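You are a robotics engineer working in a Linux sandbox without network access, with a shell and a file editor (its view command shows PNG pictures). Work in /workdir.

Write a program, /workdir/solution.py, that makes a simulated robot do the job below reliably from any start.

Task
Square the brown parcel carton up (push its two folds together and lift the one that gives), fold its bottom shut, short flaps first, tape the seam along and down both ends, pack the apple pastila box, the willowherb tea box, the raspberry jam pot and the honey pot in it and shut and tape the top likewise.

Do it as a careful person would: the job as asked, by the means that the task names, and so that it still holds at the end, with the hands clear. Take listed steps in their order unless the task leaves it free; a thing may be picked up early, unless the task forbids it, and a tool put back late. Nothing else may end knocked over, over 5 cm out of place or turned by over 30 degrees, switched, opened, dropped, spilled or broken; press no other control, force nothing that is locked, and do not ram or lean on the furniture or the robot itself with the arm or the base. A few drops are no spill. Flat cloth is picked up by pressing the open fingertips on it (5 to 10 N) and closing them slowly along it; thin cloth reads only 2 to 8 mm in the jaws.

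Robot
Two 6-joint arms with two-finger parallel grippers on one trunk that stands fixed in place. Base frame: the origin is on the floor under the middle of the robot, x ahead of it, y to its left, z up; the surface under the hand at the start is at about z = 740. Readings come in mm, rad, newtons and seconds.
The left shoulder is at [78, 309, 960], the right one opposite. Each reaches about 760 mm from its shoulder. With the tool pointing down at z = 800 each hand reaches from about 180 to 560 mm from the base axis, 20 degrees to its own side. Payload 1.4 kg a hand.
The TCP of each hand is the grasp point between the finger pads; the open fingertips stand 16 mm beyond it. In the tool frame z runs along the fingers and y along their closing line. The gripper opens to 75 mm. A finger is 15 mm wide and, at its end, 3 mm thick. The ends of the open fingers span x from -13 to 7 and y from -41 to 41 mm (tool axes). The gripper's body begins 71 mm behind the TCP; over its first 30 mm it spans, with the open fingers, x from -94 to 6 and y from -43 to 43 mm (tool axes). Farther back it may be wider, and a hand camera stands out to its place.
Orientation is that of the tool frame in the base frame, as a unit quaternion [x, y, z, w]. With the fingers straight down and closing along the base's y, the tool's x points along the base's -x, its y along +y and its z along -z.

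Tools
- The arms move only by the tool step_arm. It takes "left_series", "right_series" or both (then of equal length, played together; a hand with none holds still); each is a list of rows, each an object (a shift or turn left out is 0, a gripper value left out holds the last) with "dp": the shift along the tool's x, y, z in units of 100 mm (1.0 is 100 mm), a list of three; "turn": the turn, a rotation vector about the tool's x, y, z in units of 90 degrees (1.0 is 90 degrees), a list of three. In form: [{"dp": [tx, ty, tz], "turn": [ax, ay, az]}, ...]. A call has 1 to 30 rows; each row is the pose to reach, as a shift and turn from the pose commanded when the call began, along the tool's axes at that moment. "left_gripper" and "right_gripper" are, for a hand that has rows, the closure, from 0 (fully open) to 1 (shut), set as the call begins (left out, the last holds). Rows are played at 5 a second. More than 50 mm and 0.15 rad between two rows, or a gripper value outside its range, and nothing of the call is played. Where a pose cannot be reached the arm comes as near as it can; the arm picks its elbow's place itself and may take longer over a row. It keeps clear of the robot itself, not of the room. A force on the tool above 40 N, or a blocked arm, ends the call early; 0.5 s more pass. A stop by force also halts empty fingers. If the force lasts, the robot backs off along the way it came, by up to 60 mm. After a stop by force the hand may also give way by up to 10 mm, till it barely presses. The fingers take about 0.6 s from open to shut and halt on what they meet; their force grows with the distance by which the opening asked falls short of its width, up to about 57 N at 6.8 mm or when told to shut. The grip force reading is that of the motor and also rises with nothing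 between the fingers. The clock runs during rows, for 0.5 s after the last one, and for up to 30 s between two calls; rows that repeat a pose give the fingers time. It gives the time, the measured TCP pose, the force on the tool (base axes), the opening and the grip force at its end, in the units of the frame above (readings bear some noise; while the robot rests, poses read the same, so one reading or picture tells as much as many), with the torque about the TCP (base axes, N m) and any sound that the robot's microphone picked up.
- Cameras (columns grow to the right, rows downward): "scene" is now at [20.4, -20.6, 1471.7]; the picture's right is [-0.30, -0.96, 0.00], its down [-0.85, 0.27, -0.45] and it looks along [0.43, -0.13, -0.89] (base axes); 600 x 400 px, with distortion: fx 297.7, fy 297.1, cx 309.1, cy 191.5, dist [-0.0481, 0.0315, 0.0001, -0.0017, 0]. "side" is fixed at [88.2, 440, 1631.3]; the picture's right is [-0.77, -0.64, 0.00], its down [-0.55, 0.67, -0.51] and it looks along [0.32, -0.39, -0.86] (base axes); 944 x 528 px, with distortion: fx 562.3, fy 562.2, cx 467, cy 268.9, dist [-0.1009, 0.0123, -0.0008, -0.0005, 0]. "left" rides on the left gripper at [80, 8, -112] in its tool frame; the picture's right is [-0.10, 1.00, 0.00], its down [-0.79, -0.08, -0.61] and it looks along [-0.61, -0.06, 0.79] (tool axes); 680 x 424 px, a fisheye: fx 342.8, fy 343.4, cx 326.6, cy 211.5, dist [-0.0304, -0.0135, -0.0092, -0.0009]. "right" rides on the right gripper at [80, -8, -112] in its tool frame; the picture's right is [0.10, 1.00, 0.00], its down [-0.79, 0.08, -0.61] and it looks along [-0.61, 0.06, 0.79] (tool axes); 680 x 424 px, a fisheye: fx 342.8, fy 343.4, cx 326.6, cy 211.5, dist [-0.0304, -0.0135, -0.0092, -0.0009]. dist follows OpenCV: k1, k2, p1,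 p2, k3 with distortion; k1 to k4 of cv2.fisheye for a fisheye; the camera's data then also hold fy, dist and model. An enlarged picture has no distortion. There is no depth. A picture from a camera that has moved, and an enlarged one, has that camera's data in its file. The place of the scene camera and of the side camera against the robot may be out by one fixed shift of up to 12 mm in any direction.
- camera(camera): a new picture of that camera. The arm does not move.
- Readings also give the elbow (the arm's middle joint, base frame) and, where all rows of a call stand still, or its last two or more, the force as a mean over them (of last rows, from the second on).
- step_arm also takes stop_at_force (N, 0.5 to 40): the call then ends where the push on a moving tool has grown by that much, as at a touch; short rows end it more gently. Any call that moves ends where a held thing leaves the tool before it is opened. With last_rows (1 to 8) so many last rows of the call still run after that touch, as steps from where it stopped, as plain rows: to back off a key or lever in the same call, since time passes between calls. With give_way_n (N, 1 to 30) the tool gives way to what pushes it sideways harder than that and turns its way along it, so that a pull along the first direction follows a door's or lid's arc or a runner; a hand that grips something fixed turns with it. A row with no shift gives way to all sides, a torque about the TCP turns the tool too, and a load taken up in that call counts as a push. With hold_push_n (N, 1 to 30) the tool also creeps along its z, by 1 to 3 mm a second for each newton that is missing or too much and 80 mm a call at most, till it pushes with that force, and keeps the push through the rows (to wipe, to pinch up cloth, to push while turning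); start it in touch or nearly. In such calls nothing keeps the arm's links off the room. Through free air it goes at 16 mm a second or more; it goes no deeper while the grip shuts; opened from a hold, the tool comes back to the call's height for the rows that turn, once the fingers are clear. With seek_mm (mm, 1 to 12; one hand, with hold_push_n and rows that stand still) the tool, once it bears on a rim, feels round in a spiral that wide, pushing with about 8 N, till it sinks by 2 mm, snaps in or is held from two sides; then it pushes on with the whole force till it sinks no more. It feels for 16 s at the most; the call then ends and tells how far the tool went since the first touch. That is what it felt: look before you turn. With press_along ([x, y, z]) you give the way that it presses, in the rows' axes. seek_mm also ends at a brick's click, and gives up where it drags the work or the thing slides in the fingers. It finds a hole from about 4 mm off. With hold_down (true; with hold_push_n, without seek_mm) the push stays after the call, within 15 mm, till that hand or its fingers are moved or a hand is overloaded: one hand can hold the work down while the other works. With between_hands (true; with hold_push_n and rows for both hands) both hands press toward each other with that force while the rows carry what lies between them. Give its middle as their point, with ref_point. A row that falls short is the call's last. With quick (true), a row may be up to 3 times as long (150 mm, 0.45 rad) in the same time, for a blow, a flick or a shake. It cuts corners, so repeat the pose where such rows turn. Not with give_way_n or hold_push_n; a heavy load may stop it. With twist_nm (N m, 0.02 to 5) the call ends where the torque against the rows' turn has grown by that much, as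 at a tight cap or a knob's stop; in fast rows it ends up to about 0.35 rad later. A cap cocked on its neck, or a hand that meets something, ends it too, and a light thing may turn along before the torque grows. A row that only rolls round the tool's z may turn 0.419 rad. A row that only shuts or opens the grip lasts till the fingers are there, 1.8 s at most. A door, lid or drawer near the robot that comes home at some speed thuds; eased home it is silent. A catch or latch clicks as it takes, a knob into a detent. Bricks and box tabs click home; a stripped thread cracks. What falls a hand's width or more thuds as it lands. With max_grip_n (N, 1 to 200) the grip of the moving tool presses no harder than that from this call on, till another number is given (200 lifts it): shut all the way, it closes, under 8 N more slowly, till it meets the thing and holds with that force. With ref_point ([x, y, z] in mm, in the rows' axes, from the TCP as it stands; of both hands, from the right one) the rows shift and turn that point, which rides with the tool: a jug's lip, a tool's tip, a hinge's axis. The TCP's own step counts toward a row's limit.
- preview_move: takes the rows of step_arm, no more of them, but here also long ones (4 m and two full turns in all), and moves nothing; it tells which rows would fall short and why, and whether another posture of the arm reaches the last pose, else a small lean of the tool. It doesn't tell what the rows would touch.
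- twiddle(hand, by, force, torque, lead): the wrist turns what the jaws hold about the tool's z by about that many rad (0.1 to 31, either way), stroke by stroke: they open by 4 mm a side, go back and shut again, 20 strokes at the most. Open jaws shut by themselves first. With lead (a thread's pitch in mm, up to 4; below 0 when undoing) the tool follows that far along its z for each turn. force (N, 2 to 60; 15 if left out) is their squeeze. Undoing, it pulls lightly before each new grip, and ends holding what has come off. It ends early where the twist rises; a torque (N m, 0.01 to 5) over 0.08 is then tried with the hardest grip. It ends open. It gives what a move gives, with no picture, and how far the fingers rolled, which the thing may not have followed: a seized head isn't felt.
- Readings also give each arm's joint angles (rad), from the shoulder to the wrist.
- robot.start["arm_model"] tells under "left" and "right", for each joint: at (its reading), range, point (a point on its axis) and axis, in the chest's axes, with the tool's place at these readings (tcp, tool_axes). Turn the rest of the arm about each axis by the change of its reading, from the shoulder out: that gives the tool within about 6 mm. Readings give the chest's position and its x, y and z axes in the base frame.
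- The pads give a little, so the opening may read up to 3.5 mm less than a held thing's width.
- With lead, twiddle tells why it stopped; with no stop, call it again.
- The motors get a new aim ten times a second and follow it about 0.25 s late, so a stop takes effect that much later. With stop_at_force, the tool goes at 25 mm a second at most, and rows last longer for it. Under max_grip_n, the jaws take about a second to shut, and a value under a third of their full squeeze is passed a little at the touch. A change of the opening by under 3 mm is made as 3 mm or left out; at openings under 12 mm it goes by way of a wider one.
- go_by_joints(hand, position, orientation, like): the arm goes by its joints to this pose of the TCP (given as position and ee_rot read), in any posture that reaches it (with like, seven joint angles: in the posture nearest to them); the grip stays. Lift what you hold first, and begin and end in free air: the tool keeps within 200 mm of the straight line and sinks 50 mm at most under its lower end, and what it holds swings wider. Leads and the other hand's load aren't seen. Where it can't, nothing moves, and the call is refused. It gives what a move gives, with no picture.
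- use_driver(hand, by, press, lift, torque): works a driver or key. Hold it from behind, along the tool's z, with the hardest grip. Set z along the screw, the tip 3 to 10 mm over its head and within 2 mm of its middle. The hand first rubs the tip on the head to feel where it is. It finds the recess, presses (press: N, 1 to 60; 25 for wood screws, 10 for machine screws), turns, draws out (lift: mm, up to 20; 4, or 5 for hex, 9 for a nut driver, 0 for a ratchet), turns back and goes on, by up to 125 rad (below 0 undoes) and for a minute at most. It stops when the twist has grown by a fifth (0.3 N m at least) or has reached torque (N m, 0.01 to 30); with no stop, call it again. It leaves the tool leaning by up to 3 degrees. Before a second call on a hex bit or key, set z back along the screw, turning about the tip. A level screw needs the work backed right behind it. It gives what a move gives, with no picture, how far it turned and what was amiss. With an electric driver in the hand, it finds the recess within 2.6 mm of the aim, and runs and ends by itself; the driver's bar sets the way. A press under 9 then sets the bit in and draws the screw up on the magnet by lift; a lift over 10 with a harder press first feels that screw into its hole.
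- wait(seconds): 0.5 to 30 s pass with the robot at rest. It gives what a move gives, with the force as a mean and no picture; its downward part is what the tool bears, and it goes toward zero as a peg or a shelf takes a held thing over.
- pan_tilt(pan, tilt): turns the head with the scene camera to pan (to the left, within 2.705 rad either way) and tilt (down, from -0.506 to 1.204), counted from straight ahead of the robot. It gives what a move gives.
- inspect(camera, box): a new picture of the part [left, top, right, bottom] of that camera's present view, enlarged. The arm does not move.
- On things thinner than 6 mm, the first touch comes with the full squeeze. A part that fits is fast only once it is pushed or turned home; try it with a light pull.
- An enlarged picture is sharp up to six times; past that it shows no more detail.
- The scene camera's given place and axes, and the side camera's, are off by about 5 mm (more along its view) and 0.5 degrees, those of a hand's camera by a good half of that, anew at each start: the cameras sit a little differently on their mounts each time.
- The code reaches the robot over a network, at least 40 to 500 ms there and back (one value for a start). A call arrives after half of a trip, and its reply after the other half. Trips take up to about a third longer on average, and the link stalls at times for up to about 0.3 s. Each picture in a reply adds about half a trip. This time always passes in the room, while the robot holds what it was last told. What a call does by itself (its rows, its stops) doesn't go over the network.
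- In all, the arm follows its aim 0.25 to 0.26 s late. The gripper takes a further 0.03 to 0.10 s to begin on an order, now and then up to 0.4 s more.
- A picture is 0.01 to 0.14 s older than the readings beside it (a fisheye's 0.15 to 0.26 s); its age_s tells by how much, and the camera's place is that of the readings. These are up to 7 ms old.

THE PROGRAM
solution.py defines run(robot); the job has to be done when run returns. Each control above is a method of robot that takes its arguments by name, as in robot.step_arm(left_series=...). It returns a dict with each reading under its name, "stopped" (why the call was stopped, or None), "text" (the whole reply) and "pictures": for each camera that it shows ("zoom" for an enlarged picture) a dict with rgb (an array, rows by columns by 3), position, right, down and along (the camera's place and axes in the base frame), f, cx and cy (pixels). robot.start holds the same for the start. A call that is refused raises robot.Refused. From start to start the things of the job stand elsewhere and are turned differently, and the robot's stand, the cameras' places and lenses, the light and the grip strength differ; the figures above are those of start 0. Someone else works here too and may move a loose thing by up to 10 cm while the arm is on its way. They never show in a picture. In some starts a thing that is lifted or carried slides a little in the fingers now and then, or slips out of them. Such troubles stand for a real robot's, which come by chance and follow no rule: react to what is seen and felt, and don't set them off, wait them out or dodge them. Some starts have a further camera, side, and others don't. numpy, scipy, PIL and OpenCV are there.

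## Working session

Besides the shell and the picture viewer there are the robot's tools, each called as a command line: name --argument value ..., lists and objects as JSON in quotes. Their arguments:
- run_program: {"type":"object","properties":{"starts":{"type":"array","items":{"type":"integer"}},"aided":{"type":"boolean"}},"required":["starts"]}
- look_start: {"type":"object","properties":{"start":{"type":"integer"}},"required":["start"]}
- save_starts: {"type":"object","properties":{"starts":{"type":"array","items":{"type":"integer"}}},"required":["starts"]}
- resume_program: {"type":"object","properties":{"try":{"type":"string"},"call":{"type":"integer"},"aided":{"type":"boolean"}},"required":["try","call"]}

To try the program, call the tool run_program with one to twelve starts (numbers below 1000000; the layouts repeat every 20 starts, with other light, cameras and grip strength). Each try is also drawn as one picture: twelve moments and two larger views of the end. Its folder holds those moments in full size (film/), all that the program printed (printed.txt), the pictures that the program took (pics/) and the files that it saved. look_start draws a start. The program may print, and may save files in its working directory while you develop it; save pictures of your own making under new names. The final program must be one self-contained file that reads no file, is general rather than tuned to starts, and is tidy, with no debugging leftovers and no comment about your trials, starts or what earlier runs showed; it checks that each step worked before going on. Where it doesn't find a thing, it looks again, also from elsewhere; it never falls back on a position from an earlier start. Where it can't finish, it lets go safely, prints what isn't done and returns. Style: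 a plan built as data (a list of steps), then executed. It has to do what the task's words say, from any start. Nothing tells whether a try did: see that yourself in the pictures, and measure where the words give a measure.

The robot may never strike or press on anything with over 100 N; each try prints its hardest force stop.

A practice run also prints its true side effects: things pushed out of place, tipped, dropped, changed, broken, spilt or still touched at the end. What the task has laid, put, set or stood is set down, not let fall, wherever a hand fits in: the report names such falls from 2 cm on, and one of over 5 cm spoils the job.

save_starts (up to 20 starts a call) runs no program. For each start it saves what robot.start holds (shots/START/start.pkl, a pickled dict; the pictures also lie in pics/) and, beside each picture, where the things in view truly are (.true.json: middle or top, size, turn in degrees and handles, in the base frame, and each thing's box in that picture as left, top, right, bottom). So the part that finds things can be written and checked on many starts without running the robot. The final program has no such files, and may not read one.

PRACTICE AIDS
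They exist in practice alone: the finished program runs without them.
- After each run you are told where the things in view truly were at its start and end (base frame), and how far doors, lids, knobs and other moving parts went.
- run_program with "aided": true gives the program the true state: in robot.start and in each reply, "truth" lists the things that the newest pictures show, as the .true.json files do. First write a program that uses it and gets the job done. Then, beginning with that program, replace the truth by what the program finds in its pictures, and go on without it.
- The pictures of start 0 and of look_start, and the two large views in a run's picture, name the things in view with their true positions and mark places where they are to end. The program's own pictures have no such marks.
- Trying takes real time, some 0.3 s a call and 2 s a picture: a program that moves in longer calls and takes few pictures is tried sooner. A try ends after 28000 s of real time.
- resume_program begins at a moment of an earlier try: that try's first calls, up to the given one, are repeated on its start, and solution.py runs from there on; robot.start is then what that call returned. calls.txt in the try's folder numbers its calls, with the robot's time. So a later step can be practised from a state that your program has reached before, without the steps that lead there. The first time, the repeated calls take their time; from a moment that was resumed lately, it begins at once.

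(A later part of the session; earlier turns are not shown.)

```bash
cd /workdir && ls && wc -l src/*.py && cat final.sh mk.sh
```

```text
__pycache__
dev
dl.sh
final.sh
l.sh
last.sh
m.sh
mk.sh
pic.sh
pics
runs
shots
solution.py
src
src_071
src_077
src_095
start0
sum.sh
tb.sh
view
  377 src/a_arms.py
  197 src/b_things.py
  286 src/c_see.py
  881 src/d_job.py
   99 src/z_dev.py
 1840 total
#!/bin/bash
cd /workdir; cat src/a_arms.py src/b_things.py src/c_see.py src/d_job.py | grep -v '# DEV' > solution.py; python3 -m py_compile solution.py; wc -l solution.py; md5sum solution.py; date
#!/bin/bash
# mk.sh eyes(truth|see) stop [run step] ; extra patch file in $EXTRA
cd /workdir; cat src/a_arms.py src/b_things.py src/c_$1.py src/d_job.py src/z_dev.py $EXTRA > solution.py
if [ -n "$3" ]; then echo "RESUME=('$3',$4)" >> solution.py; grep -h -m1 "=== $4 " runs/$3*/log.txt; ls -d runs/$3*; else echo "RESUME=None" >> solution.py; fi
echo "STOP=${2:-99}" >> solution.py; python3 -m py_compile solution.py
```

```bash
cd /workdir && cat src/a_arms.py src/b_things.py
```

```text
"""Make up a parcel carton with two arms, pack four goods in it and tape it shut.

Lengths are in mm, angles in degrees and forces in newtons, all in the base frame, unless a
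name says otherwise. The job is the list PLAN at the end of the file; run() executes it.
"""
import re
from contextlib import suppress
from dataclasses import dataclass, field, replace
from functools import partial

import cv2
import numpy as np
from scipy import ndimage, signal
from scipy.spatial.transform import Rotation

TABLE = 740.0
X, Y, Z = np.eye(3)
HANDS = ("left", "right")


class Trouble(Exception):
    """A step did not come out as it should."""


def check(condition, complaint):
    if not condition:
        raise Trouble(complaint)


# ---------------------------------------------------------------- geometry


def vec(*values):
    return np.array(values, float)


def unit(v):
    return v / np.linalg.norm(v)


def cos_sin(angle):
    return np.cos(np.radians(angle)), np.sin(np.radians(angle))


def wrap(angle, period=360):
    return (angle + period / 2) % period - period / 2


def turn(axis, angle):
    return cv2.Rodrigues(unit(axis) * np.radians(angle))[0]


def rotvec(R):
    return Rotation.from_matrix(R).as_rotvec()


def heading(yaw, pitch, roll=0):
    """Tool axes for fingers that head along yaw, are pitched down and rolled about themselves."""
    return turn(Z, yaw) @ turn(Y, pitch + 90) @ turn(Z, roll)


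@dataclass
class Place:
    """An upright frame on the table: x away from the robot, y to its left when yaw is 0."""
    x: float
    y: float
    yaw: float = 0.0

    @property
    def R(self):
        return turn(Z, self.yaw)

    def at(self, x=0.0, y=0.0, z=0.0):
        return vec(self.x, self.y, TABLE) + self.R @ vec(x, y, z)

    def local(self, point):
        return self.R.T @ (point - self.at())

    def moved(self, x, y, yaw=0.0):
        return Place(self.x + x, self.y + y, self.yaw + yaw)

    def near(self, other, distance, angle):
        return (np.hypot(self.x - other.x, self.y - other.y) < distance
                and abs(wrap(self.yaw - other.yaw)) < angle)


# ---------------------------------------------------------------- arms

SHOULDER = {"left": vec(60, 300, 960), "right": vec(60, -300, 960)}
UPPER_ARM, FOREARM, FOREARM_BEND = 264.0, np.hypot(245, 60), np.arctan2(60, 245)
WRIST_TO_TCP = vec(44, 0, 166.3)
JOINT_LOW = vec(-2.57, -1.52, 0.05, -1.52, 0.05, -2.04)
JOINT_HIGH = vec(2.57, 2.04, 3.04, 1.52, 3.09, 2.04)
STIFFNESS = vec(80, 80, 80, 10, 10, 10)               # N m per rad
FRICTION = vec(0.3, 0.85, 0.85, 0.09, 0.07, 0.05)     # N m
FINGERTIP = vec(0, 0, 16)


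@dataclass
class Goal:
    """A pose of the TCP, with the force and torque (N, N m) that the tool is to exert there."""
    p: np.ndarray
    R: np.ndarray
    wrench: np.ndarray = field(default_factory=lambda: np.zeros(6))

    def at(self, spot):
        return self.p + self.R @ spot

    @property
    def tip(self):
        return self.at(FINGERTIP)

    @property
    def slack(self):
        return Goal(self.p, self.R)

    @property
    def inverse(self):
        return Goal(-self.R.T @ self.p, self.R.T)

    def __matmul__(self, other):
        return Goal(self.at(other.p), self.R @ other.R)

    def pushing(self, force, at=None):
        lever = ((self.tip if at is None else at) - self.p) / 1000
        return Goal(self.p, self.R, self.wrench + np.r_[force, np.cross(lever, force)])

    def shifted(self, shift):
        return Goal(self.p + shift, self.R, self.wrench)

    def toward(self, other, share):
        R = self.R @ Rotation.from_rotvec(rotvec(self.R.T @ other.R) * share).as_matrix()
        return Goal(self.p + (other.p - self.p) * share, R,
                    self.wrench + (other.wrench - self.wrench) * share)

    def rows_to(self, other, step):
        """How many rows the way to the other pose takes, as a real number."""
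        return max(np.linalg.norm(other.p - self.p) / step,
                   np.linalg.norm(rotvec(self.R.T @ other.R)) / 0.14)


def tip_at(point, R, spot=FINGERTIP):
    """The goal that puts a spot of the tool on a point."""
    return Goal(point - R @ spot, R)


def small_motion(values, about=0 * Z):
    """A shift (three values) and a turn (three more) about a point, as a pose."""
    R = cv2.Rodrigues(np.radians(values[3:]))[0]
    return Goal(about + values[:3] - R @ about, R)


def solve_joints(hand, goal):
    """Joint angles (rad) for a pose, and the room (rad) that is left to the arm's limits."""
    wrist = goal.p - goal.R @ WRIST_TO_TCP - SHOULDER[hand]
    azimuth = np.arctan2(wrist[1], wrist[0])
    out = vec(np.cos(azimuth), np.sin(azimuth), 0)
    fingers = goal.R[:, 2]
    pitch = np.arctan2(-fingers[2], fingers @ out)
    yaw = np.arccos(np.clip(fingers[1] * out[0] - fingers[0] * out[1], -1, 1))
    unrolled = -np.cos(pitch) * Z - np.sin(pitch) * out
    roll = np.arctan2(-unrolled @ goal.R[:, 1], unrolled @ goal.R[:, 0])
    ahead, up = wrist @ out - 20 - 74 * np.cos(pitch), wrist[2] + 74 * np.sin(pitch)
    slack = 510 - np.hypot(ahead, up)
    span = np.clip(510 - slack, 60, 510)
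    rise = np.arctan2(up, ahead) + np.arccos(
        (UPPER_ARM ** 2 + span ** 2 - FOREARM ** 2) / (2 * UPPER_ARM * span))
    droop = FOREARM_BEND - np.arctan2(up - UPPER_ARM * np.sin(rise), ahead - UPPER_ARM * np.cos(rise))
    q = vec(azimuth, np.pi / 2 - rise, droop + rise, pitch - droop, yaw, roll)
    return q, min((q - JOINT_LOW).min(), (JOINT_HIGH - q).min(), slack / 100)


def joints(hand, goal):
    return solve_joints(hand, goal)[0]


def room(hand, goal):
    return solve_joints(hand, goal)[1]


def links(hand, q):
    """Where the shoulder, the elbow, the cuff and the wrist of an arm are."""
    out = vec(np.cos(q[0]), np.sin(q[0]), 0)
    slopes = vec(np.pi / 2, q[1], q[1] + q[2] - FOREARM_BEND, q[1:4].sum())[:, None]
    lengths = vec(20, UPPER_ARM, FOREARM, 74)[:, None]
    return SHOULDER[hand] + np.cumsum(lengths * (np.sin(slopes) * out + np.cos(slopes) * Z), 0)


def pose_of(hand, q):
    azimuth, pitch, yaw, roll = np.degrees([q[0], q[1:4].sum() - np.pi / 2, q[4], q[5]])
    R = heading(azimuth, pitch) @ turn(X, yaw - 90) @ turn(Z, roll)
    return Goal(links(hand, q)[-1] + R @ WRIST_TO_TCP, R)


def jacobian(hand, q):
    """The shift (m) and turn (rad) of the TCP for each rad of each joint."""
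    tool, points, across = pose_of(hand, q), links(hand, q), vec(-np.sin(q[0]), np.cos(q[0]), 0)
    axes = np.array([Z, across, across, across, tool.R @ vec(np.cos(q[5]), -np.sin(q[5]), 0), tool.R @ Z])
    levers = tool.p - np.vstack([SHOULDER[hand], points, points[-1]])
    return np.hstack([np.cross(axes, levers / 1000), axes]).T


class Skew:
    """How an arm truly stands. It droops and the zeros of its joints are off; beyond that the
    joints give the tool one more shift and turn, as far as about ten degrees of theirs allow.
    The values are the six zeros, then how far off a hand is that points down ahead of its base."""

    def __init__(self, hand, values=np.zeros(12)):
        self.hand, self.zeros = hand, values[:6]
        ahead = Goal(SHOULDER[hand] + vec(300, 0, -100), heading(0, 90))
        back = ahead.p - pose_of(hand, self.drooping(joints(hand, ahead))).p
        self.base = small_motion(values[6:], ahead.p) @ Goal(back, np.eye(3))

    def drooping(self, q):
        pitch = q[1:4].sum() - np.pi / 2
        droop = vec(0, 0.45 * np.sin(q[1]), 0, 0.85 * np.cos(pitch), 0.43 * np.sin(pitch) * np.cos(q[4]), 0)
        return q + np.radians(self.zeros + droop)

    def true_angles(self, motor_angles):
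        q = self.drooping(motor_angles)
        tool = pose_of(self.hand, q)
        motion = np.r_[((self.base @ tool).p - tool.p) / 1000, rotvec(self.base.R)]
        more = np.linalg.lstsq(jacobian(self.hand, q), motion, rcond=None)[0]
        return q + more / max(np.abs(more).max() / np.radians(9.5), 1)

    def true(self, read):
        return pose_of(self.hand, self.true_angles(joints(self.hand, read)))

    def motor_angles(self, true):
        wanted = joints(self.hand, true)
        q = 2 * wanted - self.drooping(wanted)
        for share in (1, 0.8, 0.8, 0.8):
            q = q + share * (wanted - self.true_angles(q))
        return q


class Arms:
    """Moves the soft arms. Each command leads its goal by what the joints give under the
    wanted push and under their own friction, and by a trim that takes out what is left."""

    def __init__(self, robot):
        self.robot, self.reading = robot, robot.start
        self.skew = {hand: Skew(hand) for hand in HANDS}
        self.goal = {hand: self.read_pose(hand) for hand in HANDS}
        self.command = dict(self.goal)
        self.drag = {hand: np.zeros(6) for hand in HANDS}
        self.trim = {hand: np.zeros(6) for hand in HANDS}
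        self.adrift = {}                              # the way out for each hand that has fallen short
        self.heard = ""

    def pose(self, hand):
        return self.skew[hand].true(self.read_pose(hand))

    def read_pose(self, hand):
        return Goal(vec(*self.reading[hand + "_position"]),
                    Rotation.from_quat(self.reading[hand + "_ee_rot"]).as_matrix())

    def opening(self, hand):
        return self.reading[hand + "_opening"]

    def wait(self, seconds):
        self.reading = self.robot.wait(seconds=seconds)

    def miss(self, hand):
        return np.linalg.norm(self.goal[hand].tip - self.pose(hand).tip)

    def move(self, left=None, right=None, within=32, **options):
        """Go straight through the goals of each hand, both in step, and end that near the last."""
        ways = {hand: way if isinstance(way, list) else [way]
                for hand, way in zip(HANDS, (left, right)) if way is not None}
        self.follow(dict(ways), **options)
        self.check_arrival({hand: way[-1] for hand, way in ways.items()}, within)

    def check_arrival(self, ends, within):
        check(not self.reading["stopped"], f"a move was stopped ({self.reading['stopped']})")
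        for hand, end in ends.items():
            if np.linalg.norm(end.tip - self.pose(hand).tip) > within:
                self.adrift.setdefault(hand, 0 * X)
                raise Trouble(f"the {hand} hand is held up")

    def follow(self, ways, step=40, jaws=None, hold=0, **options):
        """Play the rows for these ways. False if that ended early."""
        for hand in jaws or {}:
            ways.setdefault(hand, [self.goal[hand]])
        for hand in ways.keys() & self.adrift.keys():
            self.anchor(hand)
        rows = []
        for leg in range(max(map(len, ways.values()))):
            begin = dict(self.goal)
            end = {hand: way[min(leg, len(way) - 1)] for hand, way in ways.items()}
            count = int(max(begin[hand].rows_to(end[hand], step) for hand in ways)) + 1
            for k in range(1, count + 1):
                last = rows[-1] if rows else self.command
                row = {hand: self.lead(hand, begin[hand].toward(end[hand], k / count)) for hand in ways}
                parts = int(max(last[hand].rows_to(row[hand], min(step + 15, 49)) for hand in ways)) + 1
                rows += [{hand: last[hand].toward(row[hand], j / parts) for hand in ways}
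                         for j in range(1, parts + 1)]
        rows += rows[-1:] * hold
        for hand, opening in (jaws or {}).items():
            options[hand + "_gripper"] = 1 - opening / 75
        return all(self.play(rows[first:first + 30], options) for first in range(0, len(rows), 30))

    def lead(self, hand, goal):
        """Take this goal as the hand's next one and give the command for it."""
        q = joints(hand, goal)
        self.drag[hand] = np.clip(self.drag[hand] + (q - joints(hand, self.goal[hand])) / 0.004, -1, 1)
        self.goal[hand] = goal
        torque = FRICTION * self.drag[hand]
        if goal.wrench.any():
            torque = torque + jacobian(hand, q).T @ goal.wrench
        q = self.skew[hand].motor_angles(goal) + torque / STIFFNESS + self.trim[hand]
        return pose_of(hand, np.clip(q, JOINT_LOW, JOINT_HIGH))

    def play(self, rows, options):
        series = {}
        for hand in rows[0]:
            begin = self.command[hand]
            series[hand + "_series"] = [
                {"dp": (begin.R.T @ (row[hand].p - begin.p) / 100).tolist(),
                 "turn": (rotvec(begin.R.T @ row[hand].R) / (np.pi / 2)).tolist()} for row in rows]
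        self.reading = self.robot.step_arm(**series, **options)
        self.heard += self.reading.get("heard") or ""
        stopped = self.reading["stopped"]
        short = re.search(r"(\w+) hand out of reach\D*(\d+)(?:.*?short by ([\d.]+))?", self.reading["text"])
        if not stopped and not short:
            self.command.update(rows[-1])
            return True
        for hand in HANDS if stopped else rows[0]:
            self.goal[hand], self.drag[hand], self.trim[hand] = self.pose(hand), np.zeros(6), np.zeros(6)
            if stopped:
                self.command[hand] = self.read_pose(hand)
            else:
                before, last = (row[hand] for row in [self.command, *rows][:int(short[2]) + 1][-2:])
                missing = float(short[3] or 0) * (hand == short[1])
                self.command[hand] = last.toward(before, min(missing / (np.linalg.norm(last.p - before.p) + 0.1), 1))
                self.adrift[hand] = 18 * X * (hand == short[1] and "robot's body" in self.reading["text"])
        return False

    def anchor(self, hand):
        """After a row that fell short the command is known only roughly: set it outright."""
        for shift in (self.adrift[hand], 10 * Z, 10 * X):
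            pose = self.read_pose(hand).shifted(shift)
            with suppress(self.robot.Refused):
                self.reading = self.robot.go_by_joints(
                    hand=hand, position=pose.p.tolist(), orientation=self.reading[hand + "_ee_rot"],
                    like=self.reading[hand + "_joint angles"])
                self.command[hand], self.goal[hand] = pose, self.skew[hand].true(pose)
                del self.adrift[hand]
                return

    def swing(self, left=None, right=None, **options):
        """Go through free air by the joints."""
        ends = {hand: goal for hand, goal in zip(HANDS, (left, right)) if goal is not None}
        for _ in range(2):
            spans = {hand: (joints(hand, self.goal[hand]), joints(hand, end)) for hand, end in ends.items()}
            count = int(max(np.abs(b - a).max() for a, b in spans.values()) / 0.35) + 1
            ways = {}
            for hand, (a, b) in spans.items():
                self.trim[hand] = np.zeros(6)
                ways[hand] = [replace(pose_of(hand, a + (b - a) * share),
                                      wrench=self.goal[hand].toward(ends[hand], share).wrench)
                              for share in np.arange(1, count + 1) / count]
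            if self.follow(ways, **options) or self.reading["stopped"]:
                break
        self.check_arrival(ends, 40)

    def reach(self, left=None, right=None, **options):
        """Move, then take out what the hands have fallen short by."""
        self.move(left, right, within=45, **options)
        for allowed in (2.5, 5):
            off = {hand: self.goal[hand] for hand, way in zip(HANDS, (left, right))
                   if way is not None and self.miss(hand) > allowed}
            for hand, goal in off.items():
                lag = joints(hand, goal) - joints(hand, self.pose(hand))
                self.trim[hand] = np.clip(self.trim[hand] + 0.8 * lag, -0.06, 0.06)
            if off:
                self.move(**off, within=20)


# ---------------------------------------------------------------- shapes
# A shape is an array of boxes; a box is four rows: its middle and its three edges.

def block(middle, size):
    return np.array([[middle, *np.diag(size)]], float)


def drum(middle, radius, height, sides=20):
    plank = block(0 * Z, (2 * radius, 2 * radius * np.tan(np.pi / sides), height))
    return np.vstack([placed(plank, middle, turn(Z, a)) for a in np.arange(0, 180, 360 / sides)])


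def bar(begin, end, thickness):
    across = unit(np.cross(end - begin, vec(0.01, 0.02, 1))) * thickness
    along = unit(end - begin)
    return np.array([[(begin + end) / 2, end - begin + along * thickness, across, np.cross(along, across)]])


def placed(shape, p, R):
    shape = shape @ R.T
    shape[:, 0] += p
    return shape


def first_hit(eye, rays, shape):
    """How far along each ray the shape is met, in lengths of that ray; infinite for a miss."""
    into_box = np.linalg.inv(shape[:, 1:]).transpose(0, 2, 1)
    start = (into_box @ (eye - shape[:, 0])[..., None]).astype(np.float32)
    slowness = 1 / (into_box @ rays.T + 1e-12).astype(np.float32)
    middle, half = -start * slowness, np.abs(slowness) / 2
    enter, leave = (middle - half).max(1), (middle + half).min(1)
    return np.where((enter < leave) & (enter > 0), enter, np.inf).min(0)


def arm_shape(hand, pose, opening):
    """A generous hull of an arm, for what it hides in a picture."""
    _, elbow, cuff, wrist = links(hand, joints(hand, pose))
    parts = [((-44, 0, -130), (86, 86, 120)), ((-44, 0, -78), (112, 125, 40)), ((48, 0, -119), (106, 44, 34))]
    for side in (-1, 1):
        parts += [((x, side * (opening / 2 + y), z), size) for x, y, z, size in (
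            (-4, 2, 8, (30, 14, 26)), (-18, 6, -14, (58, 24, 22)), (-44, 14, -45, (110, 42, 42)))]
    tool = placed(np.vstack([block(*part) for part in parts]), pose.p, pose.R)
    return np.vstack([bar(SHOULDER[hand], elbow, 90), bar(elbow + 35 * Z, cuff, 95), bar(cuff, wrist, 80), tool])


# ---------------------------------------------------------------- the things

LENGTH, WIDTH, FLAP, CARD = 200.0, 140.0, 70.5, 3.5
SHORT_HINGE, LONG_HINGE = 47.0, 50.5                  # from the middle of the walls
MIDDLE_HEIGHT = {"": 73.0, "bottom": 121.0, "top": 54.0}      # of the walls, with that end up
BOARD, TAB = 8.0, 52.0                                # the goods' board; the tape down each end
# How the upper left, right, far and near flap rest as they are folded one by one; 90 is shut.
FOLDS = ((0, 0, 0, 0), (56, 0, 0, 0), (56, 54, 0, 0), (84, 87, 42, 0), (85, 86, 42, 42), (90, 90, 90, 90))


@dataclass
class Carton:
    """Lying, the place is the middle of the wall on the table; standing, that of the footprint."""
    place: Place
    end_up: str = ""                                  # "" while it lies, "bottom" or "top"
    corner: float = 2.0                               # the angle at its folds, 90 when square
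    flaps: tuple = FOLDS[0]
    taped: bool = False                               # its bottom, the far end if it lies again
    name, colour, turns, least_fit = "carton", "brown", range(-36, 37, 9), 0.62

    def at(self, x=0.0, y=0.0, z=0.0):
        """A point of the standing carton, z counted from its shut upper face."""
        return self.place.at(x, y, MIDDLE_HEIGHT[self.end_up] + LONG_HINGE + CARD + z)

    @property
    def spread(self):
        """How unsure its place, its corner and its flaps are."""
        return vec(30, 30, 10, 8 if self.corner > 5 and not self.taped else 0.1,
                   *[8 if 12 < flap < 80 else 1.5 if self.end_up and flap < 80 else 0.2 for flap in self.flaps])

    @property
    def square(self):
        return self.corner > 82

    @property
    def other_states(self):
        """What else it may look like after a step has gone wrong."""
        if self.end_up:
            states = [replace(self, corner=90, flaps=flaps) for flaps in FOLDS]
            return states + [replace(state, end_up="") for state in states[:1 if self.taped else 3]]
        standing = replace(self, end_up="top" if self.taped else "bottom", corner=90)
        if self.taped:
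            return [standing, replace(standing, end_up="bottom", flaps=FOLDS[-1], taped=False)]
        return [standing] + [replace(self, corner=corner) for corner in (2, 15, 30, 45, 60, 75, 90)]

    def varied(self, by):
        return replace(self, place=self.place.moved(*by[:3]), corner=self.corner + by[3],
                       flaps=tuple(self.flaps + by[4:]))

    @property
    def shape(self):
        c, s = cos_sin(self.corner)
        along, across = LENGTH * Y, WIDTH * vec(0, -c, s)
        walls = ((along / 2, across, SHORT_HINGE), (-along / 2, -across, SHORT_HINGE),
                 (across / 2, -along, LONG_HINGE), (-across / 2, along, LONG_HINGE))
        boxes = []
        for (middle, edge, hinge), flap in zip(walls, self.flaps):
            out = unit(vec(0, edge[2], -edge[1]))
            boxes.append([middle + out * CARD / 2, edge + 2 * unit(edge), 2 * hinge * X, out * CARD])
            for end, angle in ((-X, flap), (X, 90 * self.taped)):
                c, s = cos_sin(angle)
                reach, face = (end * c - out * s) * FLAP, (out * c + end * s) * CARD
                boxes.append([middle + end * hinge + (reach + face) / 2, edge - 4 * unit(edge), reach, face])
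        if self.end_up:
            return placed(np.array(boxes), self.place.at(z=MIDDLE_HEIGHT[self.end_up]), self.place.R @ turn(Y, 90))
        return placed(np.array(boxes), self.place.at(*(across / 2 + CARD * Z)), self.place.R)


@dataclass
class Solid:
    """A rigid thing on the table."""
    place: Place
    spread, least_fit = vec(30, 30, 10), 0.45

    def varied(self, by):
        return replace(self, place=self.place.moved(*by))

    @property
    def frame(self):
        return Goal(self.place.at(), self.place.R)

    @property
    def shape(self):
        return placed(self.own_shape, self.frame.p, self.frame.R)


@dataclass
class Gun(Solid):
    """The tape gun's own frame has x toward its nose and z up while it lies on its side plate."""
    roll: float = 0.0                                 # about x: 90 on its belly, -90 on its back
    pitch: float = 0.0
    name, colour, turns, least_fit = "tape gun", "orange", range(-60, 61, 10), 0.48
    own_shape = np.vstack([drum(vec(35.5, 7.5, 29), 55, 48), block((-83.5, -17.3, 29), (140, 22, 30)),
                           placed(block(0 * Z, (120, 3, 48)), vec(108, -9, 29), turn(Z, -60)),
                           placed(block(0 * Z, (20, 16, 44)), vec(143, -45, 27), turn(Z, -70))])

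    @property
    def frame(self):
        R = self.place.R @ turn(Y, self.pitch) @ turn(X, self.roll)
        heights = self.own_shape @ R[2]
        lowest = (heights[:, 0] - np.abs(heights[:, 1:]).sum(1) / 2).min()
        return Goal(self.place.at(z=5 * abs(R[2, 2]) - lowest), R)

    @property
    def other_states(self):
        """How it may lie after a fall."""
        rests = ((0, 0), (90, -7), (-90, -21), (-90, 49), (180, 0))
        return [Gun(self.place.moved(0, 0, yaw), *rest) for rest in rests for yaw in (0, -120, 120)]


GUN_WEIGHT, GUN_THICKNESS, HANDLE_WIDTH = 4.2, 54.0, 22.0
GUN_HULL = np.vstack([block((68, 0, 29), (190, 145, 74)), block((-90, -17, 29), (140, 40, 46))])
GUN_HUB = drum(vec(35.5, 7.5, 53), 37.4, 1, 36)
GUN_MASS_CENTRE, TAPE_ROLL, ROLLER = vec(10, -10, 29), vec(35.5, 7.5, 29), vec(141.5, -50.5, 29)
HANDLE_MIDDLE, HANDLE_NECK = vec(-80, -17.3, 24), vec(-46, -17.3, 24)


@dataclass
class Good(Solid):
    name: str
    colour: str
    size: tuple                                       # between the jaws, along them, height
    grip_height: float
    squeeze: float
    weight: float
    slot: tuple                                       # x and y of its foot in the carton
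    hand_yaw: float                                   # of the hand in the carton
    lean: tuple                                       # of the hand toward x and y there

    @property
    def round(self):
        return self.size[0] == self.size[1]

    @property
    def turns(self):
        return [0] if self.round else range(-90, 90, 10)

    @property
    def own_shape(self):
        """All of a box; of a pot, the lid that bears its colour."""
        if self.round:
            return drum(Z * (BOARD + self.size[2] - 6), self.size[0] / 2, 12)
        return block(Z * (BOARD + self.size[2] / 2), self.size)


GOODS_AREA = Place(480, 100)                          # where the search for the goods begins
PASTILA = Good(GOODS_AREA, "apple pastila box", "pink", (45, 110, 35), 36, 12, 1.0, (-38, 39), -90, (13, -12))
TEA = Good(GOODS_AREA, "willowherb tea box", "green", (45, 75, 70), 54, 12, 0.6, (36, 50), -90, (-12, -8))
JAM = Good(GOODS_AREA, "raspberry jam pot", "red", (52, 52, 74), 65, 25, 1.9, (-35, -64), 0, (0, 12))
HONEY = Good(GOODS_AREA, "honey pot", "yellow", (52, 52, 74), 65, 25, 1.9, (35, -64), -180, (0, 12))
```

```bash
cd /workdir && cat src/c_see.py
```

```text
# ---------------------------------------------------------------- seeing

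def colour_map(rgb, colour):
    """How much each pixel looks like a thing of that colour, from 0 to 1."""
    rgb = cv2.GaussianBlur(rgb.astype(np.float32), (0, 0), 0.8)
    pixels = rgb[::5, ::5].reshape(-1, 3)
    tint = (pixels[:, 0] - pixels[:, 2]) / (pixels[:, 0] + pixels[:, 2] + 30)
    grey = np.median(np.vstack([pixels[(tint > -0.11) & (tint < 0.04) & (pixels[:, 1] > 75)], [[130] * 3] * 300]), 0)
    r, g, b = np.moveaxis(rgb * grey.mean() / grey, 2, 0)

    def ramp(value, low, high):
        return np.clip((value - low) / (high - low), 0, 1)

    def above(one, other, low, high):
        return ramp((one - other) / (one + other + 30), low, high)

    glare, burnt_red = min(1.75 * grey.mean(), 240), ramp(rgb[..., 0], 238, 253)
    washed_out = burnt_red.mean() > 0.18
    white = ramp(rgb.min(2), 0.8 * glare, glare) * (not washed_out)
    if colour == "brown":
        likeness = np.maximum(above(r, b, 0.04, 0.17), burnt_red * washed_out)
    elif colour == "orange":
        likeness = np.maximum(above(r, b, 0.05, 0.22), white * above(r, b, -0.02, 0.01))
    elif colour == "red":
        likeness = above(r, g, 0.1, 0.3) * above(r, b, 0.1, 0.28)
    elif colour == "crimson":
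        likeness = above((r + b) / 2, g, 0.03, 0.11)
    elif colour == "yellow":
        likeness = above(np.minimum(r, g), b, 0.15, 0.35)
    elif colour == "green":
        likeness = np.maximum(above(g, np.maximum(r, b), 0, 0.07), white / 2)
    else:
        likeness = np.maximum(above((r + b) / 2, g, 0.01, 0.05) * above(r, b, 0.3, 0.22), white / 2)
    return cv2.morphologyEx(likeness.astype(np.float32), cv2.MORPH_CLOSE, np.ones((5, 5)))


class View:
    """A picture and the pose of its camera. A coarse grid of rays tells what is hidden in it."""
    CELL = 5

    def __init__(self, picture, correction=small_motion(np.zeros(6))):
        self.rgb = picture["rgb"]
        self.focus = vec(picture["f"], picture.get("fy", picture["f"]))
        self.centre = vec(picture["cx"], picture["cy"])
        self.fisheye = [*picture["dist"][::-1], 1] if picture.get("model") == "fisheye" else None
        axes = Rotation.from_matrix(np.c_[picture["right"], picture["down"], picture["along"]])
        self.pose = correction @ Goal(vec(*picture["position"]), axes.as_matrix())
        self.cells = np.s_[self.CELL // 2::self.CELL, self.CELL // 2::self.CELL]
        self.grid = np.dstack(np.indices(self.rgb.shape[:2])[::-1])[self.cells]
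        self.hidden = np.zeros(self.grid.shape[:2], bool)

    def project(self, points, pose=None):
        pose = pose or self.pose
        local = (np.atleast_2d(points) - pose.p) @ pose.R
        scale = 1 / local[:, 2]
        if self.fisheye:
            radius = np.hypot(local[:, 0], local[:, 1]) + 1e-9
            angle = np.arctan2(radius, local[:, 2])
            scale = angle * np.polyval(self.fisheye, np.minimum(angle, 1.3) ** 2) / radius
        return local[:, :2] * scale[:, None] * self.focus + self.centre

    def rays(self, pixels):
        plane = (np.reshape(pixels, (-1, 2)) - self.centre) / self.focus
        radius = np.hypot(*plane.T) + 1e-9
        angle = np.arctan(radius)
        if self.fisheye:
            angles = np.linspace(0, 1.4, 60)
            angle = np.interp(radius, angles * np.polyval(self.fisheye, angles ** 2), angles)
        return np.c_[plane * (np.sin(angle) / radius)[:, None], np.cos(angle)] @ self.pose.R.T

    def depth(self, shape):
        return first_hit(self.pose.p, self.rays(self.grid), shape).reshape(self.hidden.shape)

    def hide(self, shape, before=np.inf):
        self.hidden |= self.depth(shape) < before

    def colour(self, colour):
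        """The colour's map, with no number where the picture is hidden."""
        hidden = cv2.resize(self.hidden.astype(np.uint8), self.rgb.shape[1::-1], interpolation=cv2.INTER_NEAREST)
        return np.where(hidden, np.nan, colour_map(self.rgb, colour))


def sample(image, pixels):
    return ndimage.map_coordinates(image, [pixels[..., 1], pixels[..., 0]], order=1, cval=np.nan)


class Outline:
    """Points on a shape's outline, each matched to the edge of its colour within so many pixels."""

    def __init__(self, view, pose, colour, shape, reach):
        box, axis = np.nonzero(np.linalg.norm(shape[:, 1:], axis=2) > CARD + 1)
        counts = (np.linalg.norm(shape[box, 1 + axis], axis=1) / 7).astype(int) + 1
        along = np.concatenate([(np.arange(n) + 0.5) / n - 0.5 for n in counts])
        box, axis = (np.tile(np.repeat(index, counts), 4) for index in (box, axis))
        spot = np.vstack([np.c_[along, np.tile(corner, (len(along), 1))]
                          for corner in ((-0.5, -0.5), (-0.5, 0.5), (0.5, -0.5), (0.5, 0.5))])
        self.box, self.spot = box, np.take_along_axis(spot, (np.arange(3) - axis[:, None]) % 3, 1)
        points, edges = self.points(shape), shape[box, 1 + axis]
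        aside = np.cross(points - pose.p, edges)
        aside *= 0.3 / np.linalg.norm(aside, axis=1, keepdims=True)
        free = [np.isinf(first_hit(pose.p, points + sign * aside - pose.p, shape)) for sign in (1, -1)]
        pixels = view.project(points, pose)
        normals = (view.project(points + edges / 1000, pose) - pixels)[:, ::-1] * (-1, 1)
        normals *= np.where(free[0], 1, -1)[:, None] / np.linalg.norm(normals, axis=1, keepdims=True)
        rim = free[0] != free[1]
        seen = np.flatnonzero(rim & np.isfinite(sample(colour, pixels + 5 * normals)
                                                + sample(colour, pixels - 5 * normals)))
        steps = np.arange(-reach - 3, reach + 3.1, 1 / 3)
        profiles = sample(colour, pixels[seen, None] + normals[seen, None] * steps[:, None])
        drops = np.nan_to_num(-ndimage.gaussian_filter1d(profiles, 3.6, order=1, truncate=2.5))[:, 9:-9]
        drops *= 1 - 0.4 * (steps[9:-9] / reach) ** 2
        sharp = drops.max(1) > 0.022
        kept = seen[sharp]
        self.box, self.spot, self.normals = box[kept], self.spot[kept], normals[kept]
        self.targets = pixels[kept] + self.normals * steps[9:-9][drops.argmax(1)[sharp], None]
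        self.view, self.count, self.seen = view, rim.sum(), len(seen)

    def points(self, shape):
        return shape[self.box, 0] + np.einsum("ni,nij->nj", self.spot, shape[self.box, 1:])

    def misses(self, shape, pose):
        return ((self.view.project(self.points(shape), pose) - self.targets) * self.normals).sum(1)


def fit(views, colour, scene, spread, reaches=(24, 16, 10, 6, 4, 4)):
    """Vary scene(values), a shape and the views' poses, till its outlines lie on the colour's edges.
    Gives the values and, for each view, the shares of the outline that are in sight and that fit."""
    maps, values = [view.colour(colour) for view in views], np.zeros(len(spread))
    for reach in reaches:
        shape, poses = scene(values * spread)
        outlines = [Outline(*sight, shape, reach) for sight in zip(views, poses, maps)]

        def misses(at):
            shape, poses = scene(at * spread)
            return [outline.misses(shape, pose) for outline, pose in zip(outlines, poses)]

        miss, step = np.concatenate(misses(values)), 0 * values
        slopes = np.array([np.concatenate(misses(values + e / 100)) - miss for e in np.eye(len(values))]) * 100
        for scale in reach * vec(1 / 2, 1 / 3, 1 / 4, 1 / 5, 1 / 5):
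            weighted = slopes / (scale ** 2 + (miss + step @ slopes) ** 2) / 2
            step = -np.linalg.solve(weighted @ slopes.T + np.eye(len(values)), weighted @ miss + values)
        values = values + step
    in_sight = [outline.seen / max(outline.count, 1) for outline in outlines]
    fitting = [(np.abs(miss) < 2.5).sum() / max(outline.seen, 1) for outline, miss in zip(outlines, misses(values))]
    return values * spread, np.array(in_sight), np.array(fitting)


def search(view, thing):
    """The thing moved to where it covers most of its colour and has least of it round about."""
    colour = np.nan_to_num(cv2.blur(view.colour(thing.colour), (view.CELL,) * 2)[view.cells], nan=0.2)
    for turns in (thing.turns, [t for t in thing.turns if abs(t) < 25]):
        trials = []
        for yaw in turns:
            trial = replace(thing, place=thing.place.moved(0, 0, yaw))
            inside = np.isfinite(view.depth(trial.shape))
            pattern = 2.5 * inside - 1.5 * ndimage.binary_dilation(inside, iterations=3)
            scores = signal.correlate(colour - 0.2, pattern, method="fft")
            cell = np.unravel_index(scores.argmax(), scores.shape) - vec(*inside.shape) + 1
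            middle = trial.shape[:, 0].mean(0)
            ray = view.rays(view.project(middle) + cell[::-1] * view.CELL)[0]
            shift = view.pose.p + ray * (middle[2] - view.pose.p[2]) / min(ray[2], -0.1) - middle
            trials.append((scores.max(), replace(trial, place=trial.place.moved(*shift[:2]))))
        thing = max(trials, key=lambda trial: trial[0])[1]
    return thing


def match(view, thing, doubt):
    """The share of its outline that fits where the thing fits best, and the thing there. The
    camera may be farther off or nearer by the doubt."""
    def scene(by):
        return guess.varied(by[1:]).shape, [view.pose.shifted(view.pose.R[:, 2] * by[0])]

    best = (0.0, None)
    for searching, least_in_sight in ((False, 0.15), (True, 0.25)):
        guess = search(view, thing) if searching else thing
        by, (in_sight,), (fitting,) = fit([view], thing.colour, scene, np.r_[doubt, guess.spread])
        found = guess.varied(by[1:])
        filling = view.colour(thing.colour)[view.cells][np.isfinite(view.depth(found.shape))]
        if in_sight > least_in_sight and (filling > 0.7).sum() > 0.03 * len(filling) and fitting > best[0] + 0.06:
            best = (fitting, found)
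        if best[0] > 0.8:
            break
    return best


def shows_tape(view, carton, spots):
    """Whether the carton is more orange at each (y, z) of its middle plane than beside it."""
    red, _, blue = np.moveaxis(cv2.blur(view.rgb.astype(np.float32), (5, 5)), 2, 0)
    near, middle, far = (sample(np.log((red + 5) / (blue + 5)), view.project([carton.at(x, *spot) for spot in spots]))
                         for x in (-42, 0, 42))
    print('tape', I(100 * near), I(100 * middle), I(100 * far))  # DEV
    return all(middle > np.fmin(near, far) + 0.13)


class Eyes:
    """Finds things by their outlines. The head is turned once and then stays as it is."""
    SCENE_SPREAD = vec(10, 10, 10, 0.5, 0.5, 0.5)
    MOUNT_SPREAD = vec(2.5, 2.5, 2.5, 0.25, 0.25, 0.25)
    SKEW_SPREAD = vec(0.4, 0.5, 0.5, 2.2, 1.5, 1.8, 2.5, 2.5, 3, 0.3, 1, 0.1)

    def __init__(self, robot, arms):
        self.robot, self.arms = robot, arms
        self.mount = {camera: small_motion(np.zeros(6)) for camera in HANDS + ("scene",)}
        self.in_hand = dict.fromkeys(HANDS)           # shapes in the tool's frame
        self.overview, self.doubt = None, 15.0

    def face_the_table(self):
        self.robot.pan_tilt(pan=-0.42, tilt=0.92)
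        self.overview = View(self.robot.camera(camera="scene")["pictures"]["scene"])

    def close_up(self, point, radius):
        """An enlarged picture from the head of what lies within the radius of a point."""
        half = radius * self.overview.focus / ((point - self.overview.pose.p) @ self.overview.pose.R[:, 2])
        half = np.minimum(half, len(self.overview.rgb) / 2 - 1)
        middle = np.clip(self.overview.project(point)[0], half, self.overview.rgb.shape[1::-1] - half)
        reply = self.robot.inspect(camera="scene", box=[int(v) for v in (*(middle - half), *(middle + half))])
        return self.without_arms(View(reply["pictures"]["zoom"], self.mount["scene"]))

    def from_hand(self, hand):
        correction = self.arms.pose(hand) @ self.mount[hand] @ self.arms.read_pose(hand).inverse
        return self.without_arms(View(self.robot.camera(camera=hand)["pictures"][hand], correction))

    def without_arms(self, view):
        for hand in HANDS:
            pose = self.arms.pose(hand)
            view.hide(arm_shape(hand, pose, self.arms.opening(hand)))
            if self.in_hand[hand] is not None:
                view.hide(placed(self.in_hand[hand], pose.p, pose.R))
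        return view

    def find(self, thing, margin=60, view=None, others=(), or_else=()):
        """The thing as it is seen within the margin of where it is thought to be, or None.
        Other states that it may be in are taken if they fit better."""
        shape = thing.shape
        middle = shape[:, 0].mean(0)
        size = (np.linalg.norm(shape[:, 0] - middle, axis=1) + np.linalg.norm(shape[:, 1], axis=1) / 3).max()
        view = view or self.close_up(middle, size + margin)
        for other in others:
            view.hide(other.shape, np.linalg.norm(middle - view.pose.p))
        matches = [match(view, state, self.doubt) for state in (thing, *or_else)]
        fitting, found = matches[np.argmax([fitting - 0.015 * (k > 0) for k, (fitting, _) in enumerate(matches)])]
        return found if fitting > thing.least_fit else None

    def find_held(self, hand, shape, colour, seats, spread):
        """The pose of a held shape in the tool's frame, or None. It is near one of the seats, as
        near as the spread says for x, y, z and a swing about the jaws' line."""
        self.in_hand[hand] = None
        view, tool, trials = self.from_hand(hand), self.arms.pose(hand), []

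        def slid(by):
            return small_motion(np.r_[by[:3], 0, by[3], 0]) @ seat

        def scene(by):
            return placed(shape, slid(by).p, slid(by).R), [tool.inverse @ view.pose]

        for seat in seats:
            by, (in_sight,), (fitting,) = fit([view], colour, scene, spread, (40, 30, 20, 12, 8, 6))
            trials.append((fitting * (in_sight > 0.08) - 0.03 * len(trials), slid(by)))
        fitting, found = max(trials, key=lambda trial: trial[0])
        return found if fitting > 0.45 else None

    def calibrate(self, carton, overhead, shots):
        """Learn the errors of arms and cameras from pictures of the flat carton: one from the
        head, and some as (hand, its pose as read, view)."""
        spreads = [vec(30, 30, 5), self.SCENE_SPREAD] + [self.MOUNT_SPREAD] * 2 + [self.SKEW_SPREAD] * 2

        def errors(values):
            place, scene, *rest = np.split(values, np.cumsum([len(spread) for spread in spreads])[:-1])
            mount = {hand: small_motion(part) for hand, part in zip(HANDS, rest[:2])}
            return (replace(carton, place=carton.place.moved(*place)),
                    dict(mount, scene=small_motion(scene, overhead.pose.p)),
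                    {hand: Skew(hand, part) for hand, part in zip(HANDS, rest[2:])})

        def scene(values):
            flat, mount, skew = errors(values)
            return flat.shape, [mount["scene"] @ overhead.pose] + [
                skew[hand].true(read) @ mount[hand] @ read.inverse @ view.pose for hand, read, view in shots]

        values, _, fitting = fit([overhead] + [view for _, _, view in shots], carton.colour, scene,
                                 np.concatenate(spreads), (45, 35, 24, 16, 10, 6, 4, 3, 3))
        check(min(fitting[0], *fitting[1:].reshape(len(HANDS), -1).mean(1)) > 0.45,
              "the pictures of the flat carton do not agree")
        (flat, self.mount, self.arms.skew), self.doubt = errors(values), 0.0
        return flat
```

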